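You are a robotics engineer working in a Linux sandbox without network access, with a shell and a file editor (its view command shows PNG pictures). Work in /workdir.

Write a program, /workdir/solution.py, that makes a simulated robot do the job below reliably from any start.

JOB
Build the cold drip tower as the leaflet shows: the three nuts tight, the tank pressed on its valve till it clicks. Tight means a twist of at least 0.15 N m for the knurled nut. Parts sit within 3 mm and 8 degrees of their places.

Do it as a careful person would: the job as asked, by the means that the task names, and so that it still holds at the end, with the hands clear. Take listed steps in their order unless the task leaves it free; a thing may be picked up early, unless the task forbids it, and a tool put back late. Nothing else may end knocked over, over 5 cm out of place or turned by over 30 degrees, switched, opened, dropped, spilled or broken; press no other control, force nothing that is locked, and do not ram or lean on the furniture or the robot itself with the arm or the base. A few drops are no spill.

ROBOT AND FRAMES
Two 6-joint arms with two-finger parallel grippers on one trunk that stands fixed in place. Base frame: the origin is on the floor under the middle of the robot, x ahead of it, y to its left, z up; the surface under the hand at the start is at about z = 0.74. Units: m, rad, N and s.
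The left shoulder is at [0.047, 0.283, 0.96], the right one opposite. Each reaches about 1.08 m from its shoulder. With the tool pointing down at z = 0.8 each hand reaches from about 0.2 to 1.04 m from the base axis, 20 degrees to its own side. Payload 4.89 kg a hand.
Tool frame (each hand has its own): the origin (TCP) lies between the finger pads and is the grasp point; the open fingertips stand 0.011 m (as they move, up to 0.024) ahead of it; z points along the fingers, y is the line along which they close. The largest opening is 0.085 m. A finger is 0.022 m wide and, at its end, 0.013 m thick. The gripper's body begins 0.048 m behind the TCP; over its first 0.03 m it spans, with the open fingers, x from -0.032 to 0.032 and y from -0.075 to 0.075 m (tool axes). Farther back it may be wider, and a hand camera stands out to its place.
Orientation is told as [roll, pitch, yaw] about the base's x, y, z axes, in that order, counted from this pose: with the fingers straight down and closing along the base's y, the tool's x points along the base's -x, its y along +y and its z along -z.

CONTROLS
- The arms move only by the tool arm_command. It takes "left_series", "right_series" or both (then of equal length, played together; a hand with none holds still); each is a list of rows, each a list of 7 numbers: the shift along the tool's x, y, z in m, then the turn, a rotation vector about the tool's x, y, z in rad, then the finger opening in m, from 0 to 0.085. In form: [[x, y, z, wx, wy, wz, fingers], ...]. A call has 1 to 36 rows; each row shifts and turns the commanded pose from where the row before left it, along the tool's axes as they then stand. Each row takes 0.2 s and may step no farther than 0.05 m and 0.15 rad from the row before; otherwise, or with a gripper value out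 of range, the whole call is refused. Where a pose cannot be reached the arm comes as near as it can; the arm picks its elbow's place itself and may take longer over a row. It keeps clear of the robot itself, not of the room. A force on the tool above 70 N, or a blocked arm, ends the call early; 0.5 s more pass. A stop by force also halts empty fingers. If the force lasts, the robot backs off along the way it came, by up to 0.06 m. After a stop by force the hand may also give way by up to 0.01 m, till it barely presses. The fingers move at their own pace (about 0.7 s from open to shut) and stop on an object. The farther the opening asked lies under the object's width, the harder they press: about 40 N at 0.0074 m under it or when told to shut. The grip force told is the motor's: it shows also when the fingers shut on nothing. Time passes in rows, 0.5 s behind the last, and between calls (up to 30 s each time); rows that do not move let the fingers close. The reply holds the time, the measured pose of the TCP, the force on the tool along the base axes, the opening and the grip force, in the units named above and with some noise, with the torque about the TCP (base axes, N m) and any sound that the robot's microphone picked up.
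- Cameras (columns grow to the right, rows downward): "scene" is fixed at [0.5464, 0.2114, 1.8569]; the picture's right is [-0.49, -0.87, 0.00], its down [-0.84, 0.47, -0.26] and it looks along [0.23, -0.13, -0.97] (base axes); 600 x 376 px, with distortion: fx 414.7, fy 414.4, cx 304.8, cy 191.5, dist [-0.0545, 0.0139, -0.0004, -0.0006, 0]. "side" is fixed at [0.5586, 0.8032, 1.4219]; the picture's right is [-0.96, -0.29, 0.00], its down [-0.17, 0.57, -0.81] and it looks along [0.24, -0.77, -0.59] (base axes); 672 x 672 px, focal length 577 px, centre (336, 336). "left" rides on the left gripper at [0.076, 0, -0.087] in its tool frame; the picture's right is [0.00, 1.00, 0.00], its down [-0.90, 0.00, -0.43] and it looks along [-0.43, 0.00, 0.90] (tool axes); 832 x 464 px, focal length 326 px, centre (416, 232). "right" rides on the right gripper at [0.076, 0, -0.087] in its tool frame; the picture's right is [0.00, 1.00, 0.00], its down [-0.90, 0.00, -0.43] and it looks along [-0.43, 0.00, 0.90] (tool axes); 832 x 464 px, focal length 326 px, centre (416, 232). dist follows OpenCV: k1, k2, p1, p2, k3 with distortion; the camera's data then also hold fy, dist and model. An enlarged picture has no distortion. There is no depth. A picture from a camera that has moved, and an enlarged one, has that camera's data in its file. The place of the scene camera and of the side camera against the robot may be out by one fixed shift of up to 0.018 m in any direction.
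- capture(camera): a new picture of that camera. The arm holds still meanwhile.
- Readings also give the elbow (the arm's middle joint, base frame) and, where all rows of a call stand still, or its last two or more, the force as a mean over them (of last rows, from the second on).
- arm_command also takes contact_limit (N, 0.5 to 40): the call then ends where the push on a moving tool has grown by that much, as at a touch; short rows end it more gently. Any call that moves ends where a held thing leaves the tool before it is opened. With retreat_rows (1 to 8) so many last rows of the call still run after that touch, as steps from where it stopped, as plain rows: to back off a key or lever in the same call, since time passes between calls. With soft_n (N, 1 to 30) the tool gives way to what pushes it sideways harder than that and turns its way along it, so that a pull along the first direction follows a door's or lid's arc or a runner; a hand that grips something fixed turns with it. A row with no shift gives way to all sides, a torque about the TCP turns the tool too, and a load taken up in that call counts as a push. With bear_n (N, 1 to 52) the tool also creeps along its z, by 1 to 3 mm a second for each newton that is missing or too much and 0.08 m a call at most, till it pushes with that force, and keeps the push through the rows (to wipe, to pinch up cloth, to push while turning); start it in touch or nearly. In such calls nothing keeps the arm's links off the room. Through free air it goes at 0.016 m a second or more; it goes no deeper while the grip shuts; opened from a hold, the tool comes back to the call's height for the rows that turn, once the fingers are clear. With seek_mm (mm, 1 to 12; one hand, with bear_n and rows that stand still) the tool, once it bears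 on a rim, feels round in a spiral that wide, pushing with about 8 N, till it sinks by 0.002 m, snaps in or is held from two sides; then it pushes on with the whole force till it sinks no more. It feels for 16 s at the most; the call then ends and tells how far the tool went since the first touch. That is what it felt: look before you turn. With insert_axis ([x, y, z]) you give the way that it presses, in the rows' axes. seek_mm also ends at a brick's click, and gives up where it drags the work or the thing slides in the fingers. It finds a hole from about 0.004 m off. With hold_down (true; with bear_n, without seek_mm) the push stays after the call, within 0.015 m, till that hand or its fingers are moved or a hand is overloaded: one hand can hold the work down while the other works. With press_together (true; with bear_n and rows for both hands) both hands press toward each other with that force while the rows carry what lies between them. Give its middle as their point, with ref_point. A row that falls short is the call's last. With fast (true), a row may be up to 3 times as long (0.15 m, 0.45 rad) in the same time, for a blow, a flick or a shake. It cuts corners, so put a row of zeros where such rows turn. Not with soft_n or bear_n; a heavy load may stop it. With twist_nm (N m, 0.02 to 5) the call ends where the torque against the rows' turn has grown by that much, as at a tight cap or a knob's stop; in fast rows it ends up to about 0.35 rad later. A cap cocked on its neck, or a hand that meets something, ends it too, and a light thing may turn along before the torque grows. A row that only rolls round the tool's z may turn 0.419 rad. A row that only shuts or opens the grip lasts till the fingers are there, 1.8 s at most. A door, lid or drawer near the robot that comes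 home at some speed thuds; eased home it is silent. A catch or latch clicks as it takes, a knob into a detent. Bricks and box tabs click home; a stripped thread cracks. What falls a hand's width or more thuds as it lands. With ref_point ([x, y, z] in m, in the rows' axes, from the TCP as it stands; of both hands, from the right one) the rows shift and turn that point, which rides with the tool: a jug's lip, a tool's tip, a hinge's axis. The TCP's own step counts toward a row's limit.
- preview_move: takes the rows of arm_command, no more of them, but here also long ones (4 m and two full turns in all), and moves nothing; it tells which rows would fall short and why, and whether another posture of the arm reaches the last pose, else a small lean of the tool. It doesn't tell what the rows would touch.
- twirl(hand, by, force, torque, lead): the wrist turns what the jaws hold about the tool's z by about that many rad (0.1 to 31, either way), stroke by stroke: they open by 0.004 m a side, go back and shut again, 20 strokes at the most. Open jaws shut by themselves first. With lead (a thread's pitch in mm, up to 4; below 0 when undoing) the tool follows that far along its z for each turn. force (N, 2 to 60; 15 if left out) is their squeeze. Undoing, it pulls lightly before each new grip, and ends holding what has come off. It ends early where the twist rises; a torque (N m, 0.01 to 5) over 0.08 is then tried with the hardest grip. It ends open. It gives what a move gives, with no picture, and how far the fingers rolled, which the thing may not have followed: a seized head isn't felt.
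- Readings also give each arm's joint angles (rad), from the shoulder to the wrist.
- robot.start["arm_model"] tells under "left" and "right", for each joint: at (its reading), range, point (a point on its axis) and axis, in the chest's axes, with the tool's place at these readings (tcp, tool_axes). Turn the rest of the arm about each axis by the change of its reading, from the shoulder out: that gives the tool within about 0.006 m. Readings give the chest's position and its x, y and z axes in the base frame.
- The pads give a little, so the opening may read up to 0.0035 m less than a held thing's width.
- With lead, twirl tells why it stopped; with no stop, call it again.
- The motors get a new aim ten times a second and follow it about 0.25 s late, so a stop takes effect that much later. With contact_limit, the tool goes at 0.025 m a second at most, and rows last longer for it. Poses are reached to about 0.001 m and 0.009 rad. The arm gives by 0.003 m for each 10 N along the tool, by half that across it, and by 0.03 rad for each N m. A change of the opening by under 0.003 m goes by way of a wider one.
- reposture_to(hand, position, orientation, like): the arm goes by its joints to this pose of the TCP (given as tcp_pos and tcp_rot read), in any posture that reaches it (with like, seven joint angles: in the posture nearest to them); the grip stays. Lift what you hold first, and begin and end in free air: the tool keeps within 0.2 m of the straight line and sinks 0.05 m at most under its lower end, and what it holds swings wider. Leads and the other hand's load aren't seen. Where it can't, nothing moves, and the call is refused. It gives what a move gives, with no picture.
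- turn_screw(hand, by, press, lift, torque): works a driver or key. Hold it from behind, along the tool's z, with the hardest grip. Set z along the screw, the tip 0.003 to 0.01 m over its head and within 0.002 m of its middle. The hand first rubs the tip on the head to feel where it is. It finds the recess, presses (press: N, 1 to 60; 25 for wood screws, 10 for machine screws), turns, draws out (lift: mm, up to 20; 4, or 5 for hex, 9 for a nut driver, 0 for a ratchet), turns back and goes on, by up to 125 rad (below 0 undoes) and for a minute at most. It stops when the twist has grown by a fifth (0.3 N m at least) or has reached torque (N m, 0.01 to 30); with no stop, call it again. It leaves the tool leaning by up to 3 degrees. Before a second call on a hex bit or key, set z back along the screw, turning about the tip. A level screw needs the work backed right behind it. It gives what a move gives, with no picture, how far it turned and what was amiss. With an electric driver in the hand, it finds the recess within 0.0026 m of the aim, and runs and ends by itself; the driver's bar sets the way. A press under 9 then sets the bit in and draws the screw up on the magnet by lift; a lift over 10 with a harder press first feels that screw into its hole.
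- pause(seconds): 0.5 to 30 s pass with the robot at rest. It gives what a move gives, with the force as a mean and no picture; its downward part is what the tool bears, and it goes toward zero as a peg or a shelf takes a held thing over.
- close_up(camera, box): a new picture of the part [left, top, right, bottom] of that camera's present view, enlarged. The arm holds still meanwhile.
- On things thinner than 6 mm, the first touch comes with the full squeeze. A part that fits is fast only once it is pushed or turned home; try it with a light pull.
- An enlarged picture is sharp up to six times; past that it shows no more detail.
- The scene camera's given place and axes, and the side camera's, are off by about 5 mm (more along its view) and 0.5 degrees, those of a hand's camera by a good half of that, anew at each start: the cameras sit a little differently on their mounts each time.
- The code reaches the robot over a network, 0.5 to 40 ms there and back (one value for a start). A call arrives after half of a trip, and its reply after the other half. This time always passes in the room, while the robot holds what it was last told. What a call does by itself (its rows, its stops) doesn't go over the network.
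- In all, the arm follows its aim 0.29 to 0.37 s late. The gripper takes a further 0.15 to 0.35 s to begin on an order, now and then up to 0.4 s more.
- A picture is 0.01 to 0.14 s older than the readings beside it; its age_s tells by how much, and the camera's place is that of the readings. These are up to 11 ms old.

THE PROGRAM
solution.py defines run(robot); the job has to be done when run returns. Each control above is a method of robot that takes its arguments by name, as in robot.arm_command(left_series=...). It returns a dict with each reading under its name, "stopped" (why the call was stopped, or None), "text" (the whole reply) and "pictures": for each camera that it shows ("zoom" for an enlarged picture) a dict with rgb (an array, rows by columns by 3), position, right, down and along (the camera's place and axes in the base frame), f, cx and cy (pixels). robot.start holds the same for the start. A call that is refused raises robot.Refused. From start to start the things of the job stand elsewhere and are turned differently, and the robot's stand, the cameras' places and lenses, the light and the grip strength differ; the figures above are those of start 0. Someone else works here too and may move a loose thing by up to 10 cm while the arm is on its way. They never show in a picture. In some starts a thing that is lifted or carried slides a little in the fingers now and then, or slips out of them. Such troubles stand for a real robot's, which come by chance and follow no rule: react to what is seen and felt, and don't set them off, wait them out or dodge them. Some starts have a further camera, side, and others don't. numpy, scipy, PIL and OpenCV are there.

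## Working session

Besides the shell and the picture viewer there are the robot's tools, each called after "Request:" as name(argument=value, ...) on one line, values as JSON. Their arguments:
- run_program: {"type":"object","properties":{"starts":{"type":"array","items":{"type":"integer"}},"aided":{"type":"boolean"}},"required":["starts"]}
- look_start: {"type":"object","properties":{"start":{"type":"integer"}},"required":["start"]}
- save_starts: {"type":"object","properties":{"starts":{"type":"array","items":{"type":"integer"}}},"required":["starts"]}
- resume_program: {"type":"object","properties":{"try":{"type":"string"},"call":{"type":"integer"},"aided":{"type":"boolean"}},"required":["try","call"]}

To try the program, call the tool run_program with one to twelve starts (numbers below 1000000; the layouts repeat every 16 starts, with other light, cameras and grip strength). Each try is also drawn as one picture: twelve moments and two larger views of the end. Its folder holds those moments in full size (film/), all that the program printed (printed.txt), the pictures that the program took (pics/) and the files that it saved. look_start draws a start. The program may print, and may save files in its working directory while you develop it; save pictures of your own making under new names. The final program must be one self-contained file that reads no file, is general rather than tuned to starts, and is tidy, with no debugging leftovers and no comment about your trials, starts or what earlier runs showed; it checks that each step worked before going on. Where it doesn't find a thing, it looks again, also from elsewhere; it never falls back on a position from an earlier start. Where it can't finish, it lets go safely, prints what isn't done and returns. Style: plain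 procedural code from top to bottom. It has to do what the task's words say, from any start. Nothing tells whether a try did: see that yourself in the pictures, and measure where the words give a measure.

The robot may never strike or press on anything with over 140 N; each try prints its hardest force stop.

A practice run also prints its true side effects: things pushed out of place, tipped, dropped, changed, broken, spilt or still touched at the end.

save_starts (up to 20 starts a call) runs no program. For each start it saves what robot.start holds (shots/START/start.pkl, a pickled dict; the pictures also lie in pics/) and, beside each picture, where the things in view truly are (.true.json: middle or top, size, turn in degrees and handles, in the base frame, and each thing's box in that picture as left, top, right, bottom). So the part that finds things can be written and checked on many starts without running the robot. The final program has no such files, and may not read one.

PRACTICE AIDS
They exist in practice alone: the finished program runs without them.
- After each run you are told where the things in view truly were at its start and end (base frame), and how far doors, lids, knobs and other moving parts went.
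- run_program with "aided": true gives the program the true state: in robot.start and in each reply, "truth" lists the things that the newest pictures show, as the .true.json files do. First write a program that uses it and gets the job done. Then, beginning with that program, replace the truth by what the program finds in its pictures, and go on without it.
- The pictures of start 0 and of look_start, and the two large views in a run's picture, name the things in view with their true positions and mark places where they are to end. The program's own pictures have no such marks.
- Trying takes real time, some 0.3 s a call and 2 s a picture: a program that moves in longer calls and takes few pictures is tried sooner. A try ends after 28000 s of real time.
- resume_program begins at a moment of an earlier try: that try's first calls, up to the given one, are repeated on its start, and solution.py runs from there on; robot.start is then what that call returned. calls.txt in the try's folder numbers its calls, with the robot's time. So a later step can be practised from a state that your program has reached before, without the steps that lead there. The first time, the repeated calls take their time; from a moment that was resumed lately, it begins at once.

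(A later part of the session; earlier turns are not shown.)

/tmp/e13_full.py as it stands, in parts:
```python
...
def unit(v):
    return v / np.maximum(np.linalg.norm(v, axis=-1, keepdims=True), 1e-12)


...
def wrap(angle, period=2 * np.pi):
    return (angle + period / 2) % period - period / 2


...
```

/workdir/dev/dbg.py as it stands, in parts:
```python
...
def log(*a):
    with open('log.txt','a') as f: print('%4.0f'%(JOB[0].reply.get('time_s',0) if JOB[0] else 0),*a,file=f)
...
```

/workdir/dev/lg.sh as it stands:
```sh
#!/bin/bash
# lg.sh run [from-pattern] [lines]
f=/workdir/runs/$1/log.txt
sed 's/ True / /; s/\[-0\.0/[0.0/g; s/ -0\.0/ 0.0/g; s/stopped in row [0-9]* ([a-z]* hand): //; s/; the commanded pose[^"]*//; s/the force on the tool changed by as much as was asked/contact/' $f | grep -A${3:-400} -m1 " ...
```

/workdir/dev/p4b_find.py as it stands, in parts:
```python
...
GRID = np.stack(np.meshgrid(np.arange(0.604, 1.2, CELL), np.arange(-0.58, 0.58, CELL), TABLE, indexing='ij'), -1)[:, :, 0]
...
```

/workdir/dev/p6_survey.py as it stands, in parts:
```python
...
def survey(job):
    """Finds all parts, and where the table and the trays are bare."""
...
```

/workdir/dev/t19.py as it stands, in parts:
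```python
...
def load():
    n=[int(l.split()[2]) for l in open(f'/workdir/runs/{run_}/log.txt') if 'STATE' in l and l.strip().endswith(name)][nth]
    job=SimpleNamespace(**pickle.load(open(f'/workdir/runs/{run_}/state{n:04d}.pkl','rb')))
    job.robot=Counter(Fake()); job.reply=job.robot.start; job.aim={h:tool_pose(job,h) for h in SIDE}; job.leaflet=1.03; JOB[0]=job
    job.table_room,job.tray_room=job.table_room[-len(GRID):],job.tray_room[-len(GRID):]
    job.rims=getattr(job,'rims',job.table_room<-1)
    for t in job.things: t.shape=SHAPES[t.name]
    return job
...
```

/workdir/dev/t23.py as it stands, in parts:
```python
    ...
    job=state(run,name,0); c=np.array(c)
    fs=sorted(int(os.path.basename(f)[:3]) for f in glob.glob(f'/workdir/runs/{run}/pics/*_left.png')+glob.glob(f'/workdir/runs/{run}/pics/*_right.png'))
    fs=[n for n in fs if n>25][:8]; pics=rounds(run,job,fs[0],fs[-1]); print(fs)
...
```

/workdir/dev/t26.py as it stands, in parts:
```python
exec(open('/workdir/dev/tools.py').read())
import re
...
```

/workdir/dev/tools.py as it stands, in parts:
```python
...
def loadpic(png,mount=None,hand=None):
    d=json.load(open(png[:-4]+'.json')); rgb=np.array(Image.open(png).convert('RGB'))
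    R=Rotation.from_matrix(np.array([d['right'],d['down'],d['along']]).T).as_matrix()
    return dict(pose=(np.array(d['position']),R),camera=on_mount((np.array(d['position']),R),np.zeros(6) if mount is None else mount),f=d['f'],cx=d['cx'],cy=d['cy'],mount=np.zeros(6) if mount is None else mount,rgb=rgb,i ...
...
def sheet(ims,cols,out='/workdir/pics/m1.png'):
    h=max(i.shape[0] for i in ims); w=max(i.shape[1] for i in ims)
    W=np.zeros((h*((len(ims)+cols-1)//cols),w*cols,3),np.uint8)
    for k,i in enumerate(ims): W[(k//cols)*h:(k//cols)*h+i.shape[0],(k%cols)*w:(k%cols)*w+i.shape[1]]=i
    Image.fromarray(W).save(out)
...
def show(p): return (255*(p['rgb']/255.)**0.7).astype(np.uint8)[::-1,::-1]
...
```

View /workdir/pics/m1.png

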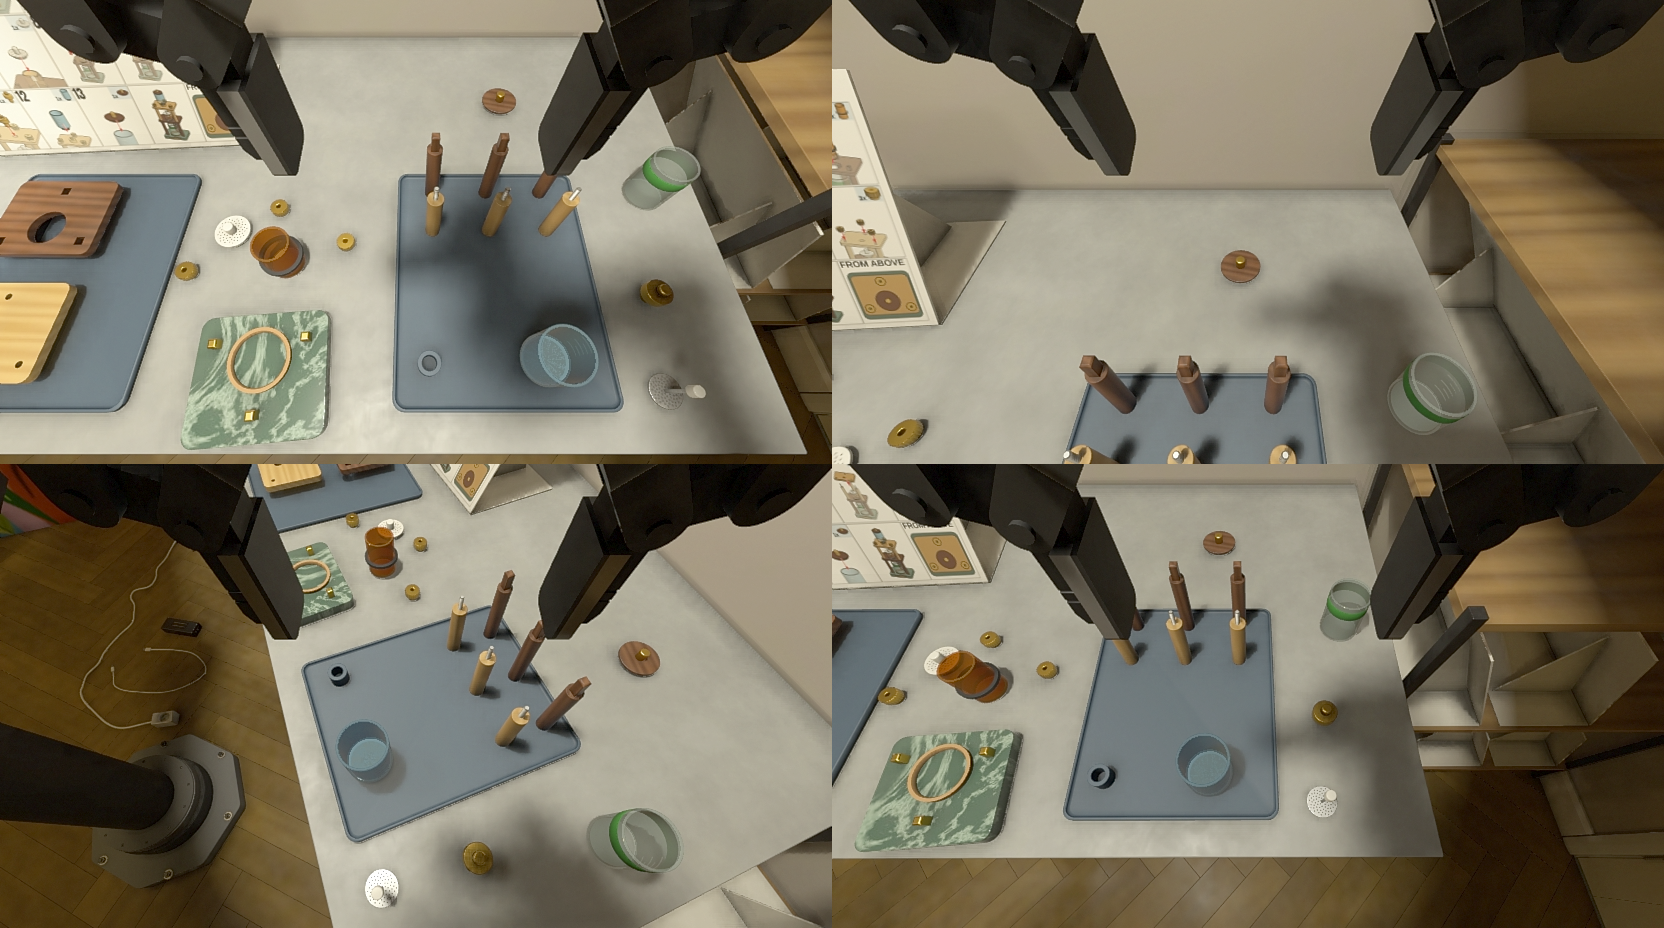

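```bash
cd /workdir; python3 - <<'E'
exec(open('dev/tools.py').read())
def ray(f,u,v):
    p=loadpic(f); u,v=831-u,463-v
    return p['camera'][0],unit(p['camera'][1]@np.array([(u+.5-p['cx'])/p['f'],(v+.5-p['cy'])/p['f'],1]))
def tri(rs):
    A=sum(np.eye(3)-np.outer(d,d) for o,d in rs); b=sum((np.eye(3)-np.outer(d,d))@o for o,d in rs); x=np.linalg.solve(A,b)
    return x.round(3),[round(float(np.linalg.norm(np.cross(x-o,d))),3) for o,d in rs]
r='runs/029_start189/pics/'
c=tri([ray(r+'017_right.png',608,143),ray(r+'015_right.png',718,55)]); print('board far corner',c)
for n,(u,v) in (('post top',(643,148)),('board front edge',(700,160)),('table corner',(609,392))):
    o,d=ray(r+'022_right.png',u,v); z=c[0][2] if 'table' not in n else 0.74; print(n,(o+d*(z-o[2])/d[2]).round(3))
o,d=ray(r+'017_right.png',831,440); print('board left edge',(o+d*(c[0][2]-o[2])/d[2]).round(3))
ims=[]
for run in sorted(glob.glob('runs/029_*'))+['runs/028_start167','runs/028_start168','runs/028_start169','runs/028_start171']:
    f=sorted(glob.glob(run+'/pics/*_right.png'))[4]; im=show(loadpic(f))[:330,440:].copy(); cv2.putText(im,run[-3:],(5,320),0,0.8,(255,0,0),2); ims.append(cv2.resize(im,(294,248)))
sheet(ims,6)
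E
```

```text
board far corner (array([ 0.828, -0.325,  1.092]), [0.04, 0.04])
post top [ 0.665 -0.425  1.092]
board front edge [ 0.66  -0.44   1.092]
table corner [ 0.598 -0.587  0.74 ]
board left edge [ 0.831 -0.375  1.092]
```

View /workdir/pics/m1.png

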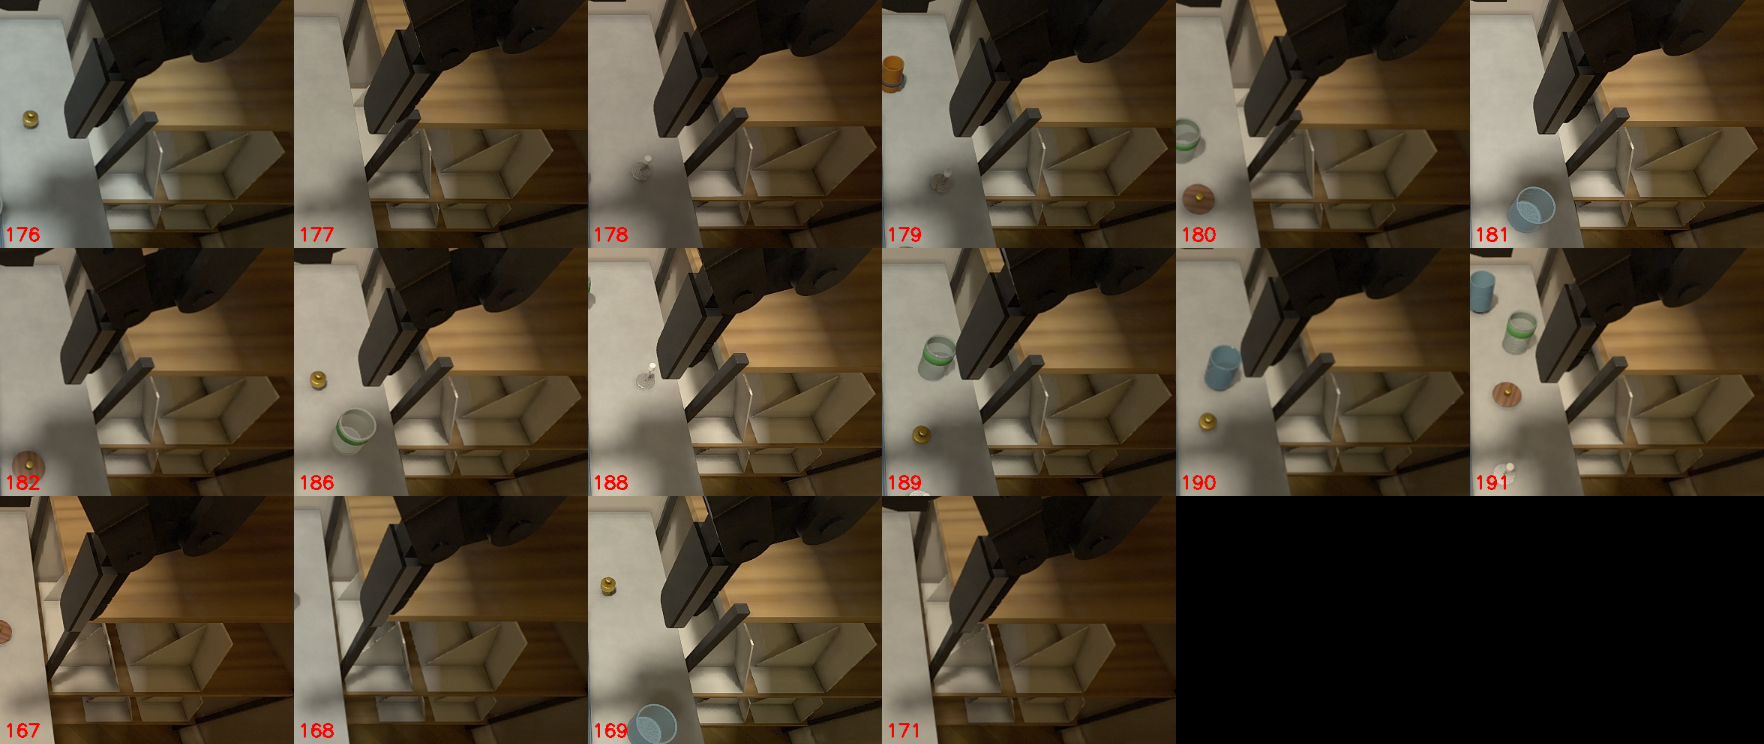

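```bash
cd /workdir; python3 - <<'E'
exec(open('dev/tools.py').read())
def ray(f,u,v):
    p=loadpic(f); u,v=831-u,463-v
    return p['camera'][0],unit(p['camera'][1]@np.array([(u+.5-p['cx'])/p['f'],(v+.5-p['cy'])/p['f'],1]))
r='runs/029_start189/pics/'
o1,d1=ray(r+'015_right.png',725,248); _,d2=ray(r+'015_right.png',830,207); n=np.cross(d1,d2)
o,d=ray(r+'022_right.png',643,148); top=o+d*((o1-o)@n)/(d@n); print('post top',top.round(3))
o,d=ray(r+'022_right.png',700,160); p=o+d*(top[0]-0.012-o[0])/d[0]; print('board front edge',p.round(3))
for u,v in ((831,440),(608,143)):
    o,d=ray(r+'017_right.png',u,v); print('board left edge',(o+d*(p[2]-o[2])/d[2]).round(3))
for run in sorted(glob.glob('runs/029_*'))+['runs/028_start167','runs/028_start168','runs/028_start169','runs/028_start171']:
    V=pickle.load(open(run+'/survey.pkl','rb')); c=GRID[V['on_table']]; print(run[-3:],c[:,1].min().round(3),c[:,1].max().round(3),c[:,0].max().round(3),end=' | ')
fs=sorted(glob.glob(r+'*_left.png'))[1:5]
sheet([show(loadpic(f)) for f in (fs[0],fs[1])]+[np.array(Image.open(r+'000_scene.png').convert('RGB').resize((832,521))),np.array(Image.open(r+'000_side.png').convert('RGB').resize((521,521)))],2)
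E
```

```text
post top [ 0.834 -0.605  0.889]
board front edge [ 0.822 -0.665  0.884]
board left edge [ 0.867 -0.601  0.884]
board left edge [ 1.228 -0.594  0.884]
176 -0.58 0.576 1.196 | 177 -0.536 0.576 1.196 | 178 -0.58 0.576 1.196 | 179 -0.58 0.576 1.196 | 180 -0.54 0.576 1.196 | 181 -0.58 0.576 1.196 | 182 -0.58 0.576 1.196 | 186 -0.58 0.576 1.196 | 188 -0.58 0.576 1.196 | 189 -0.58 0.576 1.196 | 190 -0.58 0.576 1.196 | 191 -0.58 0.576 1.196 | 167 -0.484 0.576 1.196 | 168 -0.484 0.576 1.196 | 169 -0.58 0.576 1.196 | 171 -0.484 0.576 1.196 | 
```

View /workdir/pics/m1.png

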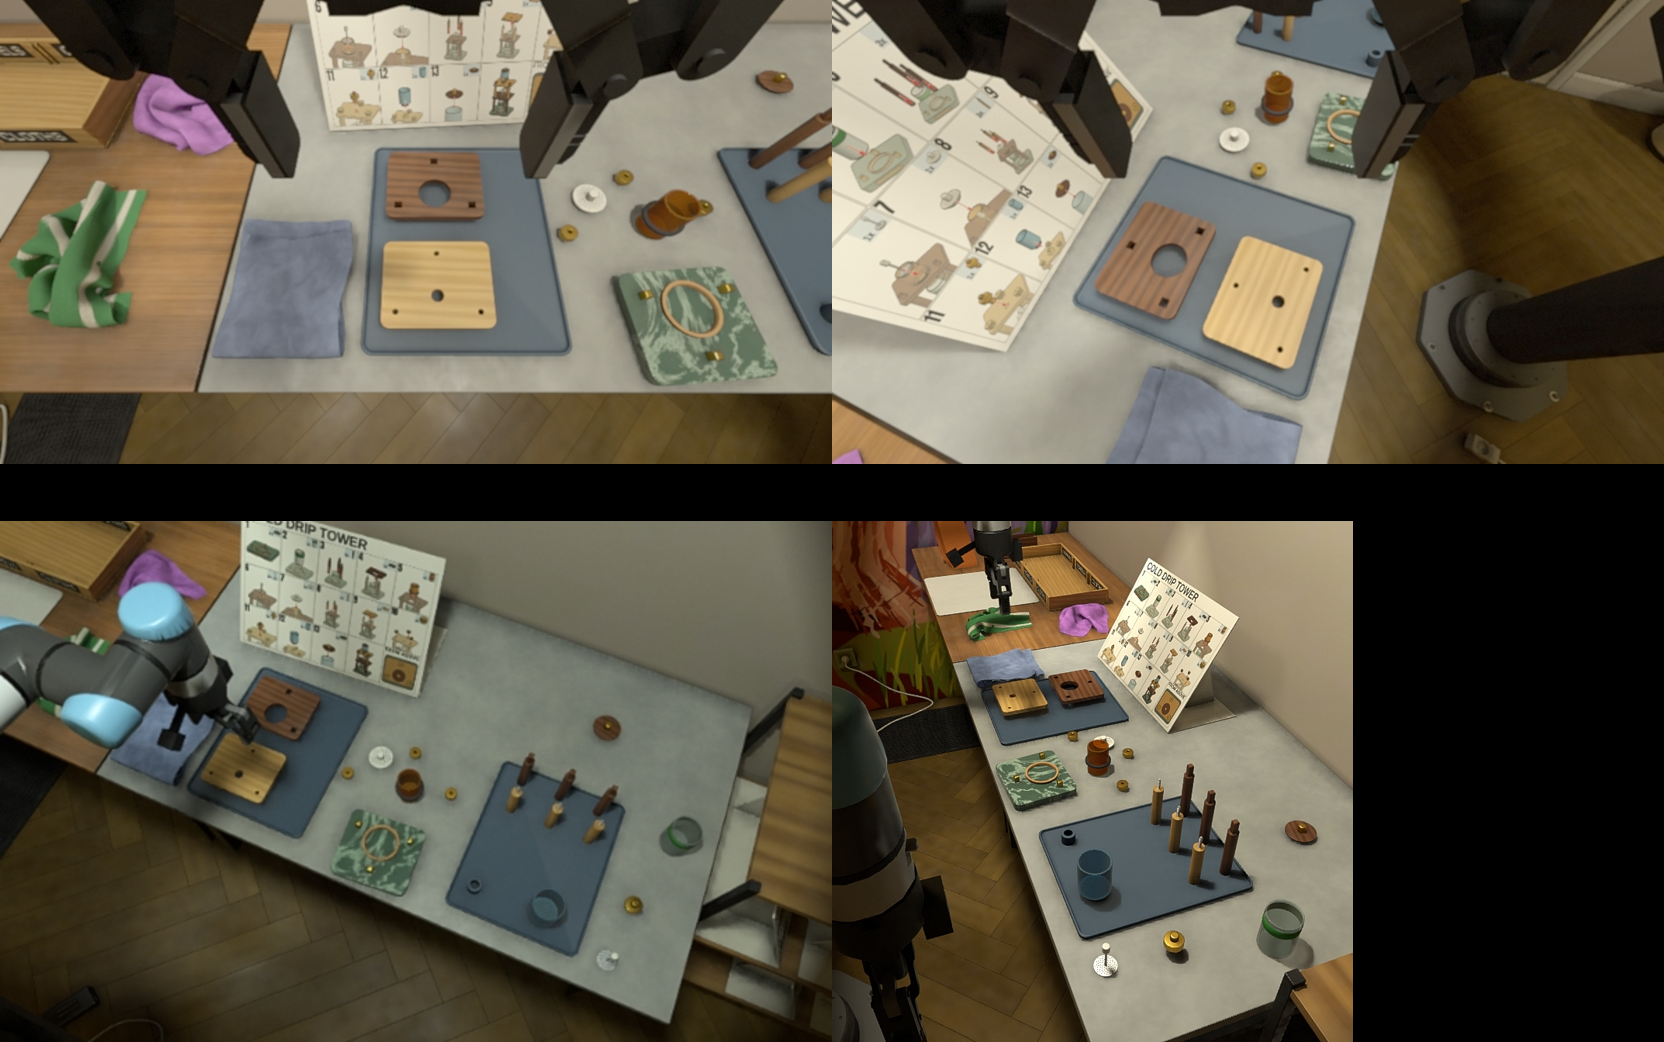

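```bash
cd /workdir; for r in runs/029_*; do echo "== ${r: -3}: $(grep -c 'pick False' $r/log.txt) pickfail, $(grep -c 'look_again' $r/log.txt) again, $(grep -c 'travel failed' $r/log.txt) travelfail, $(grep -c 'left the tool$' $r/log.txt) slip;" $(grep 'pick False' $r/log.txt | awk '{print $1":"$7}' | head -8) "|" $(grep look_again $r/log.txt | awk '{print $1":"$3}' | head -5); done; dev/lg.sh 029_start188 "MOVE nut" 400 170 | tail -n 14; echo; dev/lg.sh 029_start179 "=> tight" 22 220
```

```text
== 176: 1 pickfail, 0 again, 1 travelfail, 0 slip; 101:w70 |
== 177: 1 pickfail, 0 again, 0 travelfail, 0 slip; 1232:w24 |
== 178: 2 pickfail, 0 again, 0 travelfail, 0 slip; 101:w70 110:w70 |
== 179: 2 pickfail, 1 again, 1 travelfail, 0 slip; 98:w70 113:w70 | 181:base
== 180: 1 pickfail, 0 again, 2 travelfail, 0 slip; 68:w70 |
== 181: 2 pickfail, 1 again, 1 travelfail, 0 slip; 68:w70 77:w70 | 1413:valve
== 182: 2 pickfail, 0 again, 2 travelfail, 0 slip; 70:w70 83:w70 |
== 186: 2 pickfail, 0 again, 0 travelfail, 0 slip; 138:w70 781:w24 |
== 188: 3 pickfail, 1 again, 1 travelfail, 0 slip; 67:w70 956:w24 969:w24 | 1266:nut
== 189: 49 pickfail, 10 again, 175 travelfail, 0 slip; 72:w70 87:w70 1416:w58 1421:w58 1426:w58 1432:w58 1437:w58 1442:w58 | 220:carafe 747:carafe 827:carafe 915:carafe 998:carafe
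== 190: 1 pickfail, 1 again, 4 travelfail, 0 slip; 171:w70 | 148:base
== 191: 1 pickfail, 0 again, 0 travelfail, 0 slip; 100:w70 |
1150     pressed l [741.5 116.5 998.1] F [0.6, 0.7, 6.4] T [0.0, 0.0, 0.0] gap 0.0239 41.4 []
1151     ! left ['left hand out of reach, approached as far as the arm can: row 1 (row 1: joint 6 at its end (1 is at the shoulder); short by 0.0 m and 0.017 rad)']
1151     rolled -6.3 l [741.6 116.1 998.2] F [-0.4, 0.6, 5.8] T [0.1, 0.01, 0.02] gap 0.0239 41.6 ['left hand out of reach, approached as far as the arm can: row 1 (row 1
1151     dl119:-94 pl117:-95
1190     TW l [743.1 116.7 998.6] F [0.4, 0.2, -0.5] T [0.01, 0.0, 0.01] gap 0.0365 0.0 ['fingers rolled: 4.363', 'strokes: 4', 'stopped: the twist at the wrist rose to t
1197     ! travel failed right [622.5 12.2 1025.3] None
1198   meas46 n79 p84 moved [1.0 0.3 -3.6] seat moved [1.0 1.2 0.0] off [0.9 -0.5 -0.7] y0.0 l0.8 
1198   => tight dl119:-94 pl118:-98
1198   STATE 536 nut
1198 == MOVE nut [657.8 -584.7 745.4] y0.0 l1.0 to [741.9 15.6 971.0] y90.3 l0.0
1266   look_again nut n29 n54 n73 n42 n60 n17 n82 n75 n75 n74 [1026.8 65.0 738.6] y0.0 l1.0
1266   hover False  d [369.0 649.7 -6.7] l1.0 TRUE[0.2 0.0 1.4] y31 l0
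1266   => False nut [1026.8 65.0 738.6] y0.0 l1.0 seat [284.8 49.5 -232.3]
1273 END cpu 109

1016   => tight dl69:-94 pl69:-95 pd69:-89
1016   STATE 521 nut
1016 == MOVE nut [726.3 -196.7 743.6] y-75.1 l1.8 to [751.5 117.5 971.2] y91.4 l0.0
1022   hover n90 n93 d [-0.1 0.1 0.0] l0.1 TRUE[-0.2 -0.4 1.4] y-157 l0
1036   pick right tilt 15 w24  gap 0.0236 25.6
1046   meas47 H90 p80 p45 moved [-0.3 -0.7 0.8] seat moved [-0.1 -0.1 -0.3] off [-1.0 -1.8 18.8] y0.0 l0.4 TRUE[0.6 0.4 0.3] y-140 l1
1050   meas48 H92 p85 p54 moved [-0.3 -0.4 0.0] seat moved [-0.1 0.0 0.0] off [-0.1 -0.6 7.1] y0.0 l0.2 TRUE[0.8 0.1 0.0] y-140 l1
1056   lower [-1.1 -0.4 5.2] from [-0.4 0.3 7.7] F [0.4, -1.3, 0.7] stop
1058   meas49 H91 p78 p48 moved [0.3 0.2 0.3] seat moved [0.7 0.1 -0.2] off [-0.8 -1.1 11.0] y0.0 l0.3 TRUE[-0.2 0.6 0.2] y-140 l1
1066   meas50 H90 p85 p46 moved [-0.2 0.0 0.0] seat moved [-0.1 -0.1 -0.2] off [-0.2 0.8 7.3] y0.0 l0.3 TRUE[0.3 0.8 0.1] y-140 l1
1074   lower [-0.2 -0.4 6.0] from [-0.3 0.4 7.6] F [-0.5, 0.0, 0.5] stop
1076   meas51 H92 p81 p44 moved [0.0 -0.1 0.1] seat moved [0.3 0.0 -0.3] off [-0.8 -0.4 10.2] y0.0 l0.3 TRUE[0.6 1.0 0.6] y-140 l1
1080   meas52 H86 p81 p53 moved [-0.3 0.1 -0.3] seat moved [0.0 0.0 -0.1] off [-0.7 0.9 7.1] y0.0 l0.3 TRUE[0.5 0.6 0.7] y-140 l1
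1085   lower [0.3 0.5 6.4] from [0.5 0.8 7.5] F [-0.5, -0.6, 0.5] stop
1086   meas53 H91 p81 p47 moved [0.7 0.1 -0.1] seat moved [0.3 0.0 -0.1] off [-0.3 0.0 10.9] y0.0 l0.4 TRUE[-0.2 0.6 0.1] y-140 l1
1091   meas54 H86 p81 p45 moved [-0.5 0.0 0.2] seat moved [0.0 0.0 -0.1] off [-0.2 -0.7 7.5] y0.0 l0.2 TRUE[0.6 0.3 0.6] y-140 l1
1098   lower [0.8 -0.3 6.7] from [0.1 -0.7 8.2] F [0.4, 0.2, 0.4] stop
1099   meas55 H89 p81 p45 moved [0.3 0.0 -0.2] seat moved [0.2 0.0 -0.3] off [0.8 -0.2 10.4] y0.0 l0.3 TRUE[0.5 0.8 0.0] y-140 l1
1106   meas56 H92 p82 p46 moved [-0.1 -0.2 0.0] seat moved [0.1 0.0 -0.2] off [-1.6 -0.5 7.0] y0.0 l0.2 TRUE[-0.2 0.1 0.6] y-140 l1
1117   lower [-1.8 -0.3 6.9] from [-1.7 -0.3 7.5] F [-1.1, -0.1, 0.1] stop
1118   meas57 H90 p83 p54 moved [-0.4 -0.1 0.2] seat moved [0.2 0.0 -0.1] off [-0.7 -0.5 11.0] y0.0 l0.3 TRUE[0.7 0.1 -0.2] y-140 l1
1124   meas58 H90 p77 p50 moved [0.4 0.0 0.0] seat moved [0.1 -0.2 -0.1] off [0.8 1.0 7.5] y0.0 l0.3 TRUE[0.0 0.8 0.4] y-140 l1
1130   lower [0.7 1.0 7.5] from [0.7 1.0 7.6] F [0.0, -0.1, 0.3] stop
```

```bash
cd /workdir; dev/lg.sh 029_start176 "TIGHTEN" 75 170 | grep -v "meas\|STATE\|hover\|pick\|lower\|MOVE\|=> nut" | sed 's/\[[0-9. -]*\] F/F/' | cut -c1-150
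```

```text
 759 == TIGHTEN push 12 dl80:-90 pl80:1 pd81:-90
 833     TW l F [0.6, -0.8, -0.4] T [0.0, 0.02, 0.02] gap 0.0354 0.0 ['fingers rolled: 18.326', 'strokes: 7']
 897     TW l F [-0.1, -0.5, 1.3] T [0.0, 0.0, 0.02] gap 0.0343 0.1 ['fingers rolled: 15.708', 'strokes: 6']
 897     dl81:-94 pl81:-8 pd81:-90
 897   roll is 2.62
 899     ! left ['left hand out of reach, approached as far as the arm can: row 4 (row 4: joint 6 at its end (1 is at the shoulder); short by 0.001 m 
 902     rolled 6.2 l F [0.0, 0.3, -0.4] T [0.02, 0.0, 0.02] gap 0.0242 34.9 []
 902     dl81:-94 pl80:-2 pd80:-91
 903     pressed l F [0.5, 0.6, 12.6] T [0.0, 0.0, 0.02] gap 0.0242 34.2 []
 904     ! left ['left hand out of reach, approached as far as the arm can: row 1 (row 1: joint 6 at its end (1 is at the shoulder); short by 0.0 m an
 904     rolled -6.2 l F [0.5, 0.0, 10.7] T [0.03, 0.02, 0.01] gap 0.0242 34.4 ['left hand out of reach, approached as far as the arm can: row 1 (row 
 904     dl80:-94 pl80:-2 pd80:-91
 944     TW l F [0.5, -0.4, -0.1] T [0.04, 0.02, 0.01] gap 0.0364 0.1 ['fingers rolled: 4.939', 'strokes: 4', 'stopped: the twist at the wrist rose to
 951     ! travel failed right [674.2 30.4 1056.1] None
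 952   => tight dl81:-94 pl81:-7 pd81:-90
 994 == TIGHTEN push 5 dl133:-90 pl132:0
1070     TW l F [-0.7, -0.4, -0.4] T [0.02, 0.05, 0.0] gap 0.0365 0.1 ['fingers rolled: 18.326', 'strokes: 7']
1134     TW l F [0.5, -0.1, -0.2] T [0.01, 0.0, 0.04] gap 0.0343 0.0 ['fingers rolled: 15.708', 'strokes: 6']
1134     dl133:-94 pl132:-8
1134   roll is 2.65
1137     ! left ['left hand out of reach, approached as far as the arm can: row 4 (row 4: joint 6 at its end (1 is at the shoulder); short by 0.001 m 
1139     rolled 6.3 l F [-0.2, 0.3, -0.9] T [0.02, 0.0, 0.02] gap 0.0237 34.9 []
1139     dl133:-94 pl132:-2
1141     pressed l F [-0.7, 0.6, 4.0] T [0.03, 0.03, 0.0] gap 0.0237 35.0 []
1142     ! left ['left hand out of reach, approached as far as the arm can: row 1 (row 1: joint 6 at its end (1 is at the shoulder); short by 0.0 m an
1142     rolled -6.3 l F [0.2, 1.3, 6.9] T [0.09, 0.01, 0.01] gap 0.0237 34.6 ['left hand out of reach, approached as far as the arm can: row 1 (row 1
1142     dl133:-94 pl131:-3
1181     TW l F [-0.3, 0.1, -0.6] T [0.03, 0.02, 0.02] gap 0.0365 0.0 ['fingers rolled: 4.835', 'strokes: 4', 'stopped: the twist at the wrist rose to
1188   => tight dl133:-94 pl132:-8
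1235 == TIGHTEN push 8 dl29:-92 pl28:-92
1311     TW l F [-1.1, -0.4, 0.3] T [0.01, 0.01, 0.0] gap 0.0345 0.0 ['fingers rolled: 18.5', 'strokes: 7']
1375     TW l F [0.7, 0.5, 0.2] T [0.02, 0.01, 0.01] gap 0.0345 0.0 ['fingers rolled: 15.708', 'strokes: 6']
1375     dl29:-94 pl29:-98
1375   roll is 2.70
1378     ! left ['left hand out of reach, approached as far as the arm can: row 4 (row 4: joint 6 at its end (1 is at the shoulder); short by 0.001 m 
1380     rolled 6.2 l F [-0.3, -0.7, 0.4] T [0.02, 0.0, 0.01] gap 0.0241 35.4 []
1380     dl29:-94 pl28:-91
1382     pressed l F [-0.7, 0.9, 7.0] T [0.0, 0.03, 0.01] gap 0.0241 34.9 []
1383     ! left ['left hand out of reach, approached as far as the arm can: row 1 (row 1: joint 6 at its end (1 is at the shoulder); short by 0.0 m an
1383     rolled -6.2 l F [0.0, 0.8, 6.8] T [0.07, 0.01, 0.04] gap 0.0241 35.2 ['left hand out of reach, approached as far as the arm can: row 1 (row 1
1383     dl28:-94 pl28:-92
1421     TW l F [0.5, -0.8, -0.2] T [0.02, 0.02, 0.01] gap 0.0364 0.1 ['fingers rolled: 4.381', 'strokes: 4', 'stopped: the twist at the wrist rose to
1428   => tight dl29:-94 pl29:-97
1476   => valve [770.4 81.1 944.6] y44.4 l1.0 seat [-0.2 -0.1 0.2]
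```

```bash
cd /workdir; for r in runs/029_*; do awk '/TIGHTEN/{p=$5} /rolled -?[0-9]/&&!/fingers/{a=$3; getline; if(a>0) s=$0; else print p, s, "->", $0}' $r/log.txt; done | sed 's/  */ /g; s/pd[0-9-]*:[0-9-]*//g' | awk '{print $1,$4,"->",$NF}' | sort -n | awk '{a[$1]=a[$1]" "$2"→"$4} END{for(k in a) print k":"a[k]}' | sed 's/pl[0-9-]*://g'; awk '$2>=60 && $2<=103' runs/029_start189/calls.txt | awk '{printf "%s:%s ",$2,substr($4,1,1)}'; echo; awk '$2>=88 && $2<=125' runs/029_start178/calls.txt | awk '{printf "%s:%s ",$2,substr($4,1,1)}'; echo; grep -h -A1 "w70" runs/029_*/log.txt | grep "pick True\|meas" | cut -c1-150 | head -24
```

```text
5: -92→-92 -93→-95 -91→-94 -91→-92 -91→-94 -2→-3 -1→-4 -92→-92 -92→-92 -93→-93
8: -91→-92 -93→-93 -92→-93 -91→-92 -92→-92 -91→-91 -92→-93 -91→-91 -1→-1
12: -92→-92 -91→-91 -91→-92 -2→-2 -92→-94 -91→-90 -97→-97 -97→-97 -1→-2 -2→-2 -1→-2
61.0:a 61.0:c 62.4:a 64.9:a 65.9:a 66.9:a 68.0:a 69.2:a 70.1:a 71.9:a 74.3:a 74.4:c 75.7:a 78.1:a 79.1:a 80.2:a 81.2:a 82.2:a 83.3:a 84.3:a 85.2:a 86.8:a 88.7:a 88.8:c 90.2:a 92.7:a 93.8:a 94.8:a 95.8:a 96.9:a 98.3:a 99.8:a 102.4:a 
88.0:a 91.4:a 91.5:c 92.7:a 95.1:a 96.1:a 97.2:a 98.5:a 99.3:a 101.2:a 103.3:a 103.3:c 105.0:a 107.5:a 108.3:a 109.9:a 112.5:a 112.5:c 113.8:a 116.2:a 117.2:a 118.2:a 119.2:a 120.6:a 122.0:a 124.7:a 
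 120   pick True right tilt 0 w70  gap 0.07 35.1
 122   meas3 True H87 moved [-0.5 -1.0 -0.6] seat moved [0.0 0.0 0.0] off [-1.5 0.7 20.7] y0.4 l3.6 TRUE[1.0 1.3 -6.7] y-90 l4
 105   pick True left tilt 0 w70  gap 0.0699 22.2
 111   meas3 True H85 moved [-1.6 -1.4 -1.8] seat moved [0.0 0.0 0.0] off [-0.9 -0.7 12.4] y0.2 l7.0 TRUE[1.4 1.7 -13.4] y-90 l7
 125   pick True left tilt 0 w70  gap 0.0703 37.7
 128   meas3 True H89 moved [0.3 0.6 -0.9] seat moved [0.0 0.0 0.0] off [0.9 0.2 12.4] y0.5 l2.8 TRUE[-0.4 -1.2 -5.4] y-90 l3
 127   pick True left tilt 0 w70  gap 0.0699 25.7
 134   meas3 True H91 moved [-2.3 -3.9 -1.9] seat moved [0.0 0.0 0.0] off [-3.1 -1.2 13.2] y-0.1 l8.2 TRUE[1.6 3.2 -16.2] y-90 l8
 208   pick True right tilt 0 w70  gap 0.0677 25.4
 209   meas5 True H85 moved [-0.1 -0.1 0.2] seat moved [0.0 0.0 0.0] off [-0.1 -1.0 17.6] y0.1 l0.6 TRUE[0.6 1.0 -0.6] y-90 l0
  90   pick True right tilt 12 w70  gap 0.0701 36.7
  92   meas1 True H86 moved [0.3 -0.3 -0.9] seat moved [0.0 0.0 0.0] off [2.0 -3.5 15.6] y0.0 l0.0 TRUE[-0.5 0.5 -0.6] y-90 l0
  88   pick True left tilt 0 w70  gap 0.0699 27.9
  98   meas1 True H84 moved [-1.1 -3.9 -0.7] seat moved [0.0 0.0 0.0] off [-0.6 -3.7 14.4] y0.3 l7.2 TRUE[0.1 2.7 -12.4] y-90 l7
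  98   pick True left tilt 0 w70  gap 0.0676 26.7
 100   meas1 True H88 moved [-0.2 -0.0 -0.5] seat moved [0.0 0.0 0.0] off [0.4 0.2 13.9] y0.1 l0.7 TRUE[0.1 -0.2 -1.9] y-90 l1
 154   pick True right tilt 25 w70  gap 0.0676 33.7
 164   meas5 True H89 moved [0.5 0.5 -0.4] seat moved [0.0 0.0 0.0] off [-0.2 2.7 13.7] y0.0 l0.3 TRUE[-0.3 -1.7 -0.7] y-90 l0
  86   pick True left tilt 40 w70  gap 0.0678 35.4
  88   meas1 True H84 moved [-0.1 -2.0 -1.0] seat moved [0.0 0.0 0.0] off [1.6 -2.7 13.3] y-0.2 l0.6 TRUE[0.9 -1.3 -1.3] y-90 l1
 102   pick True right tilt 0 w70  gap 0.0698 33.6
 115   meas1 True H88 moved [-0.9 -0.9 -0.0] seat moved [0.0 0.0 0.0] off [0.1 -3.8 16.7] y-0.3 l1.5 TRUE[0.4 1.8 -2.7] y-90 l2
 188   pick True left tilt 0 w70  gap 0.0701 39.6
 189   meas3 True H88 moved [-0.0 -0.6 0.4] seat moved [0.0 0.0 0.0] off [1.3 -0.1 12.9] y-0.2 l0.4 TRUE[0.2 0.1 -1.9] y-90 l1
```

```bash
cd /workdir; cat > dev/t29.py <<'E'
exec(open('/workdir/dev/tools.py').read())
import re
for r in sorted(glob.glob('/workdir/runs/'+sys.argv[1]+'_*')):
    L=open(r+'/log.txt').read().split('\n')
    fs=sorted(glob.glob(r+'/pics/*_zoom.png')); ts=[float(l.split()[1]) for l in open(r+'/calls.txt') if 'close_up' in l]
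    row=[]; yaw=None
    for k,l in enumerate(L):
        if 'hover True' in l and ' b' in l and 'TRUE' in l: yaw=float(re.findall(r' y(-?\d+)',l)[-1]); dz=re.findall(r'TRUE\[\S+ \S+ (\S+)\]',l)[0]
        if ' pick ' in l and 'w70' in l:
            t=float(l.split()[0]); j=max(i for i,x in enumerate(ts) if x<t-1)
            d=json.load(open(fs[j][:-4]+'.json')); y=np.array(d['right']); 
            if abs(y[2])>2: continue
            ang=np.degrees(wrap(np.arctan2(y[1],y[0])-np.radians(yaw+90),np.pi))
            nxt=re.findall(r' l([\d.]+) TRUE',L[k+1]) if 'meas' in L[k+1] else ''
            row.append('%s h%.0f t%s dz%s gap%s %s%s'%(l.split()[2][0],ang,l.split()[5],dz,l.split()[-2][3:],nxt,'SLIP' if 'left the' in L[k-2] or 'left the' in L[k+1] else ''))
    print(r[-3:],' | '.join(row))
E
python3 dev/t29.py 029;  python3 dev/t29.py 028
```

```text
176 F h15 t0 dz-1.1 gap802  | T h-30 t0 dz-1.1 gap7 ['3.6']
177 T h-31 t0 dz-1.3 gap699 ['7.0']
178 F h15 t0 dz-1.1 gap803  | F h-14 t0 dz-1.1 gap803  | T h30 t0 dz-1.1 gap703 ['2.8']
179 F h-16 t0 dz-1.0 gap805  | F h15 t0 dz-1.0 gap803  | T h-30 t0 dz-1.0 gap699 ['8.2'] | T h-15 t0 dz0.3 gap677 ['0.6']
180 F h15 t0 dz-0.6 gap803  | T h-30 t12 dz-0.6 gap701 ['0.0']
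181 F h15 t0 dz-0.3 gap804  | F h-15 t0 dz-0.3 gap804  | T h-30 t0 dz-0.3 gap699 ['7.2']
182 F h15 t0 dz-0.4 gap803  | F h-15 t0 dz-0.4 gap804  | T h45 t0 dz-0.4 gap676 ['0.7']
186 F h0 t25 dz-0.4 gap808  | T h15 t25 dz-0.4 gap676 ['0.3']
188 F h-15 t0 dz-0.8 gap811  | T h15 t40 dz-0.8 gap678 ['0.6']
189 F h14 t0 dz-0.2 gap812  | F h-15 t0 dz-0.2 gap814  | T h-30 t0 dz-0.2 gap698 ['1.5']
190 F h15 t0 dz0.2 gap808  | T h-30 t0 dz0.2 gap701 ['0.4']
191 F h15 t0 dz-1.2 gap806  | T h-30 t0 dz-1.2 gap702 ['4.4']
163 F h-31 t0 dz-1.1 gap81  | T h-30 t0 dz-1.1 gap7 ['4.9']
164 T h90 t0 dz-0.8 gap702 ['6.7']
166 T h45 t0 dz-0.6 gap678 ['0.6']
167 T h89 t0 dz-0.1 gap702 []SLIP | T h-45 t0 dz0.9 gap676 ['0.4']
168 T h90 t0 dz-0.0 gap699 ['2.6']
169 T h45 t0 dz-0.5 gap674 ['0.3']
170 F h-30 t40 dz-0.5 gap805  | F h-30 t40 dz-0.5 gap803  | F h-30 t40 dz-0.5 gap801  | F h-31 t40 dz-0.5 gap805  | T h-45 t40 dz-0.5 gap675 ['0.5']
171 T h29 t0 dz-0.6 gap698 ['7.7']
172 F h90 t0 dz-0.1 gap803  | F h-90 t0 dz-0.1 gap804  | F h45 t0 dz-0.1 gap805  | T h45 t0 dz-0.1 gap674 ['0.4']
173 T h29 t0 dz-1.3 gap704 ['8.8']
174 T h-45 t0 dz-0.9 gap675 ['0.4']
175 
```

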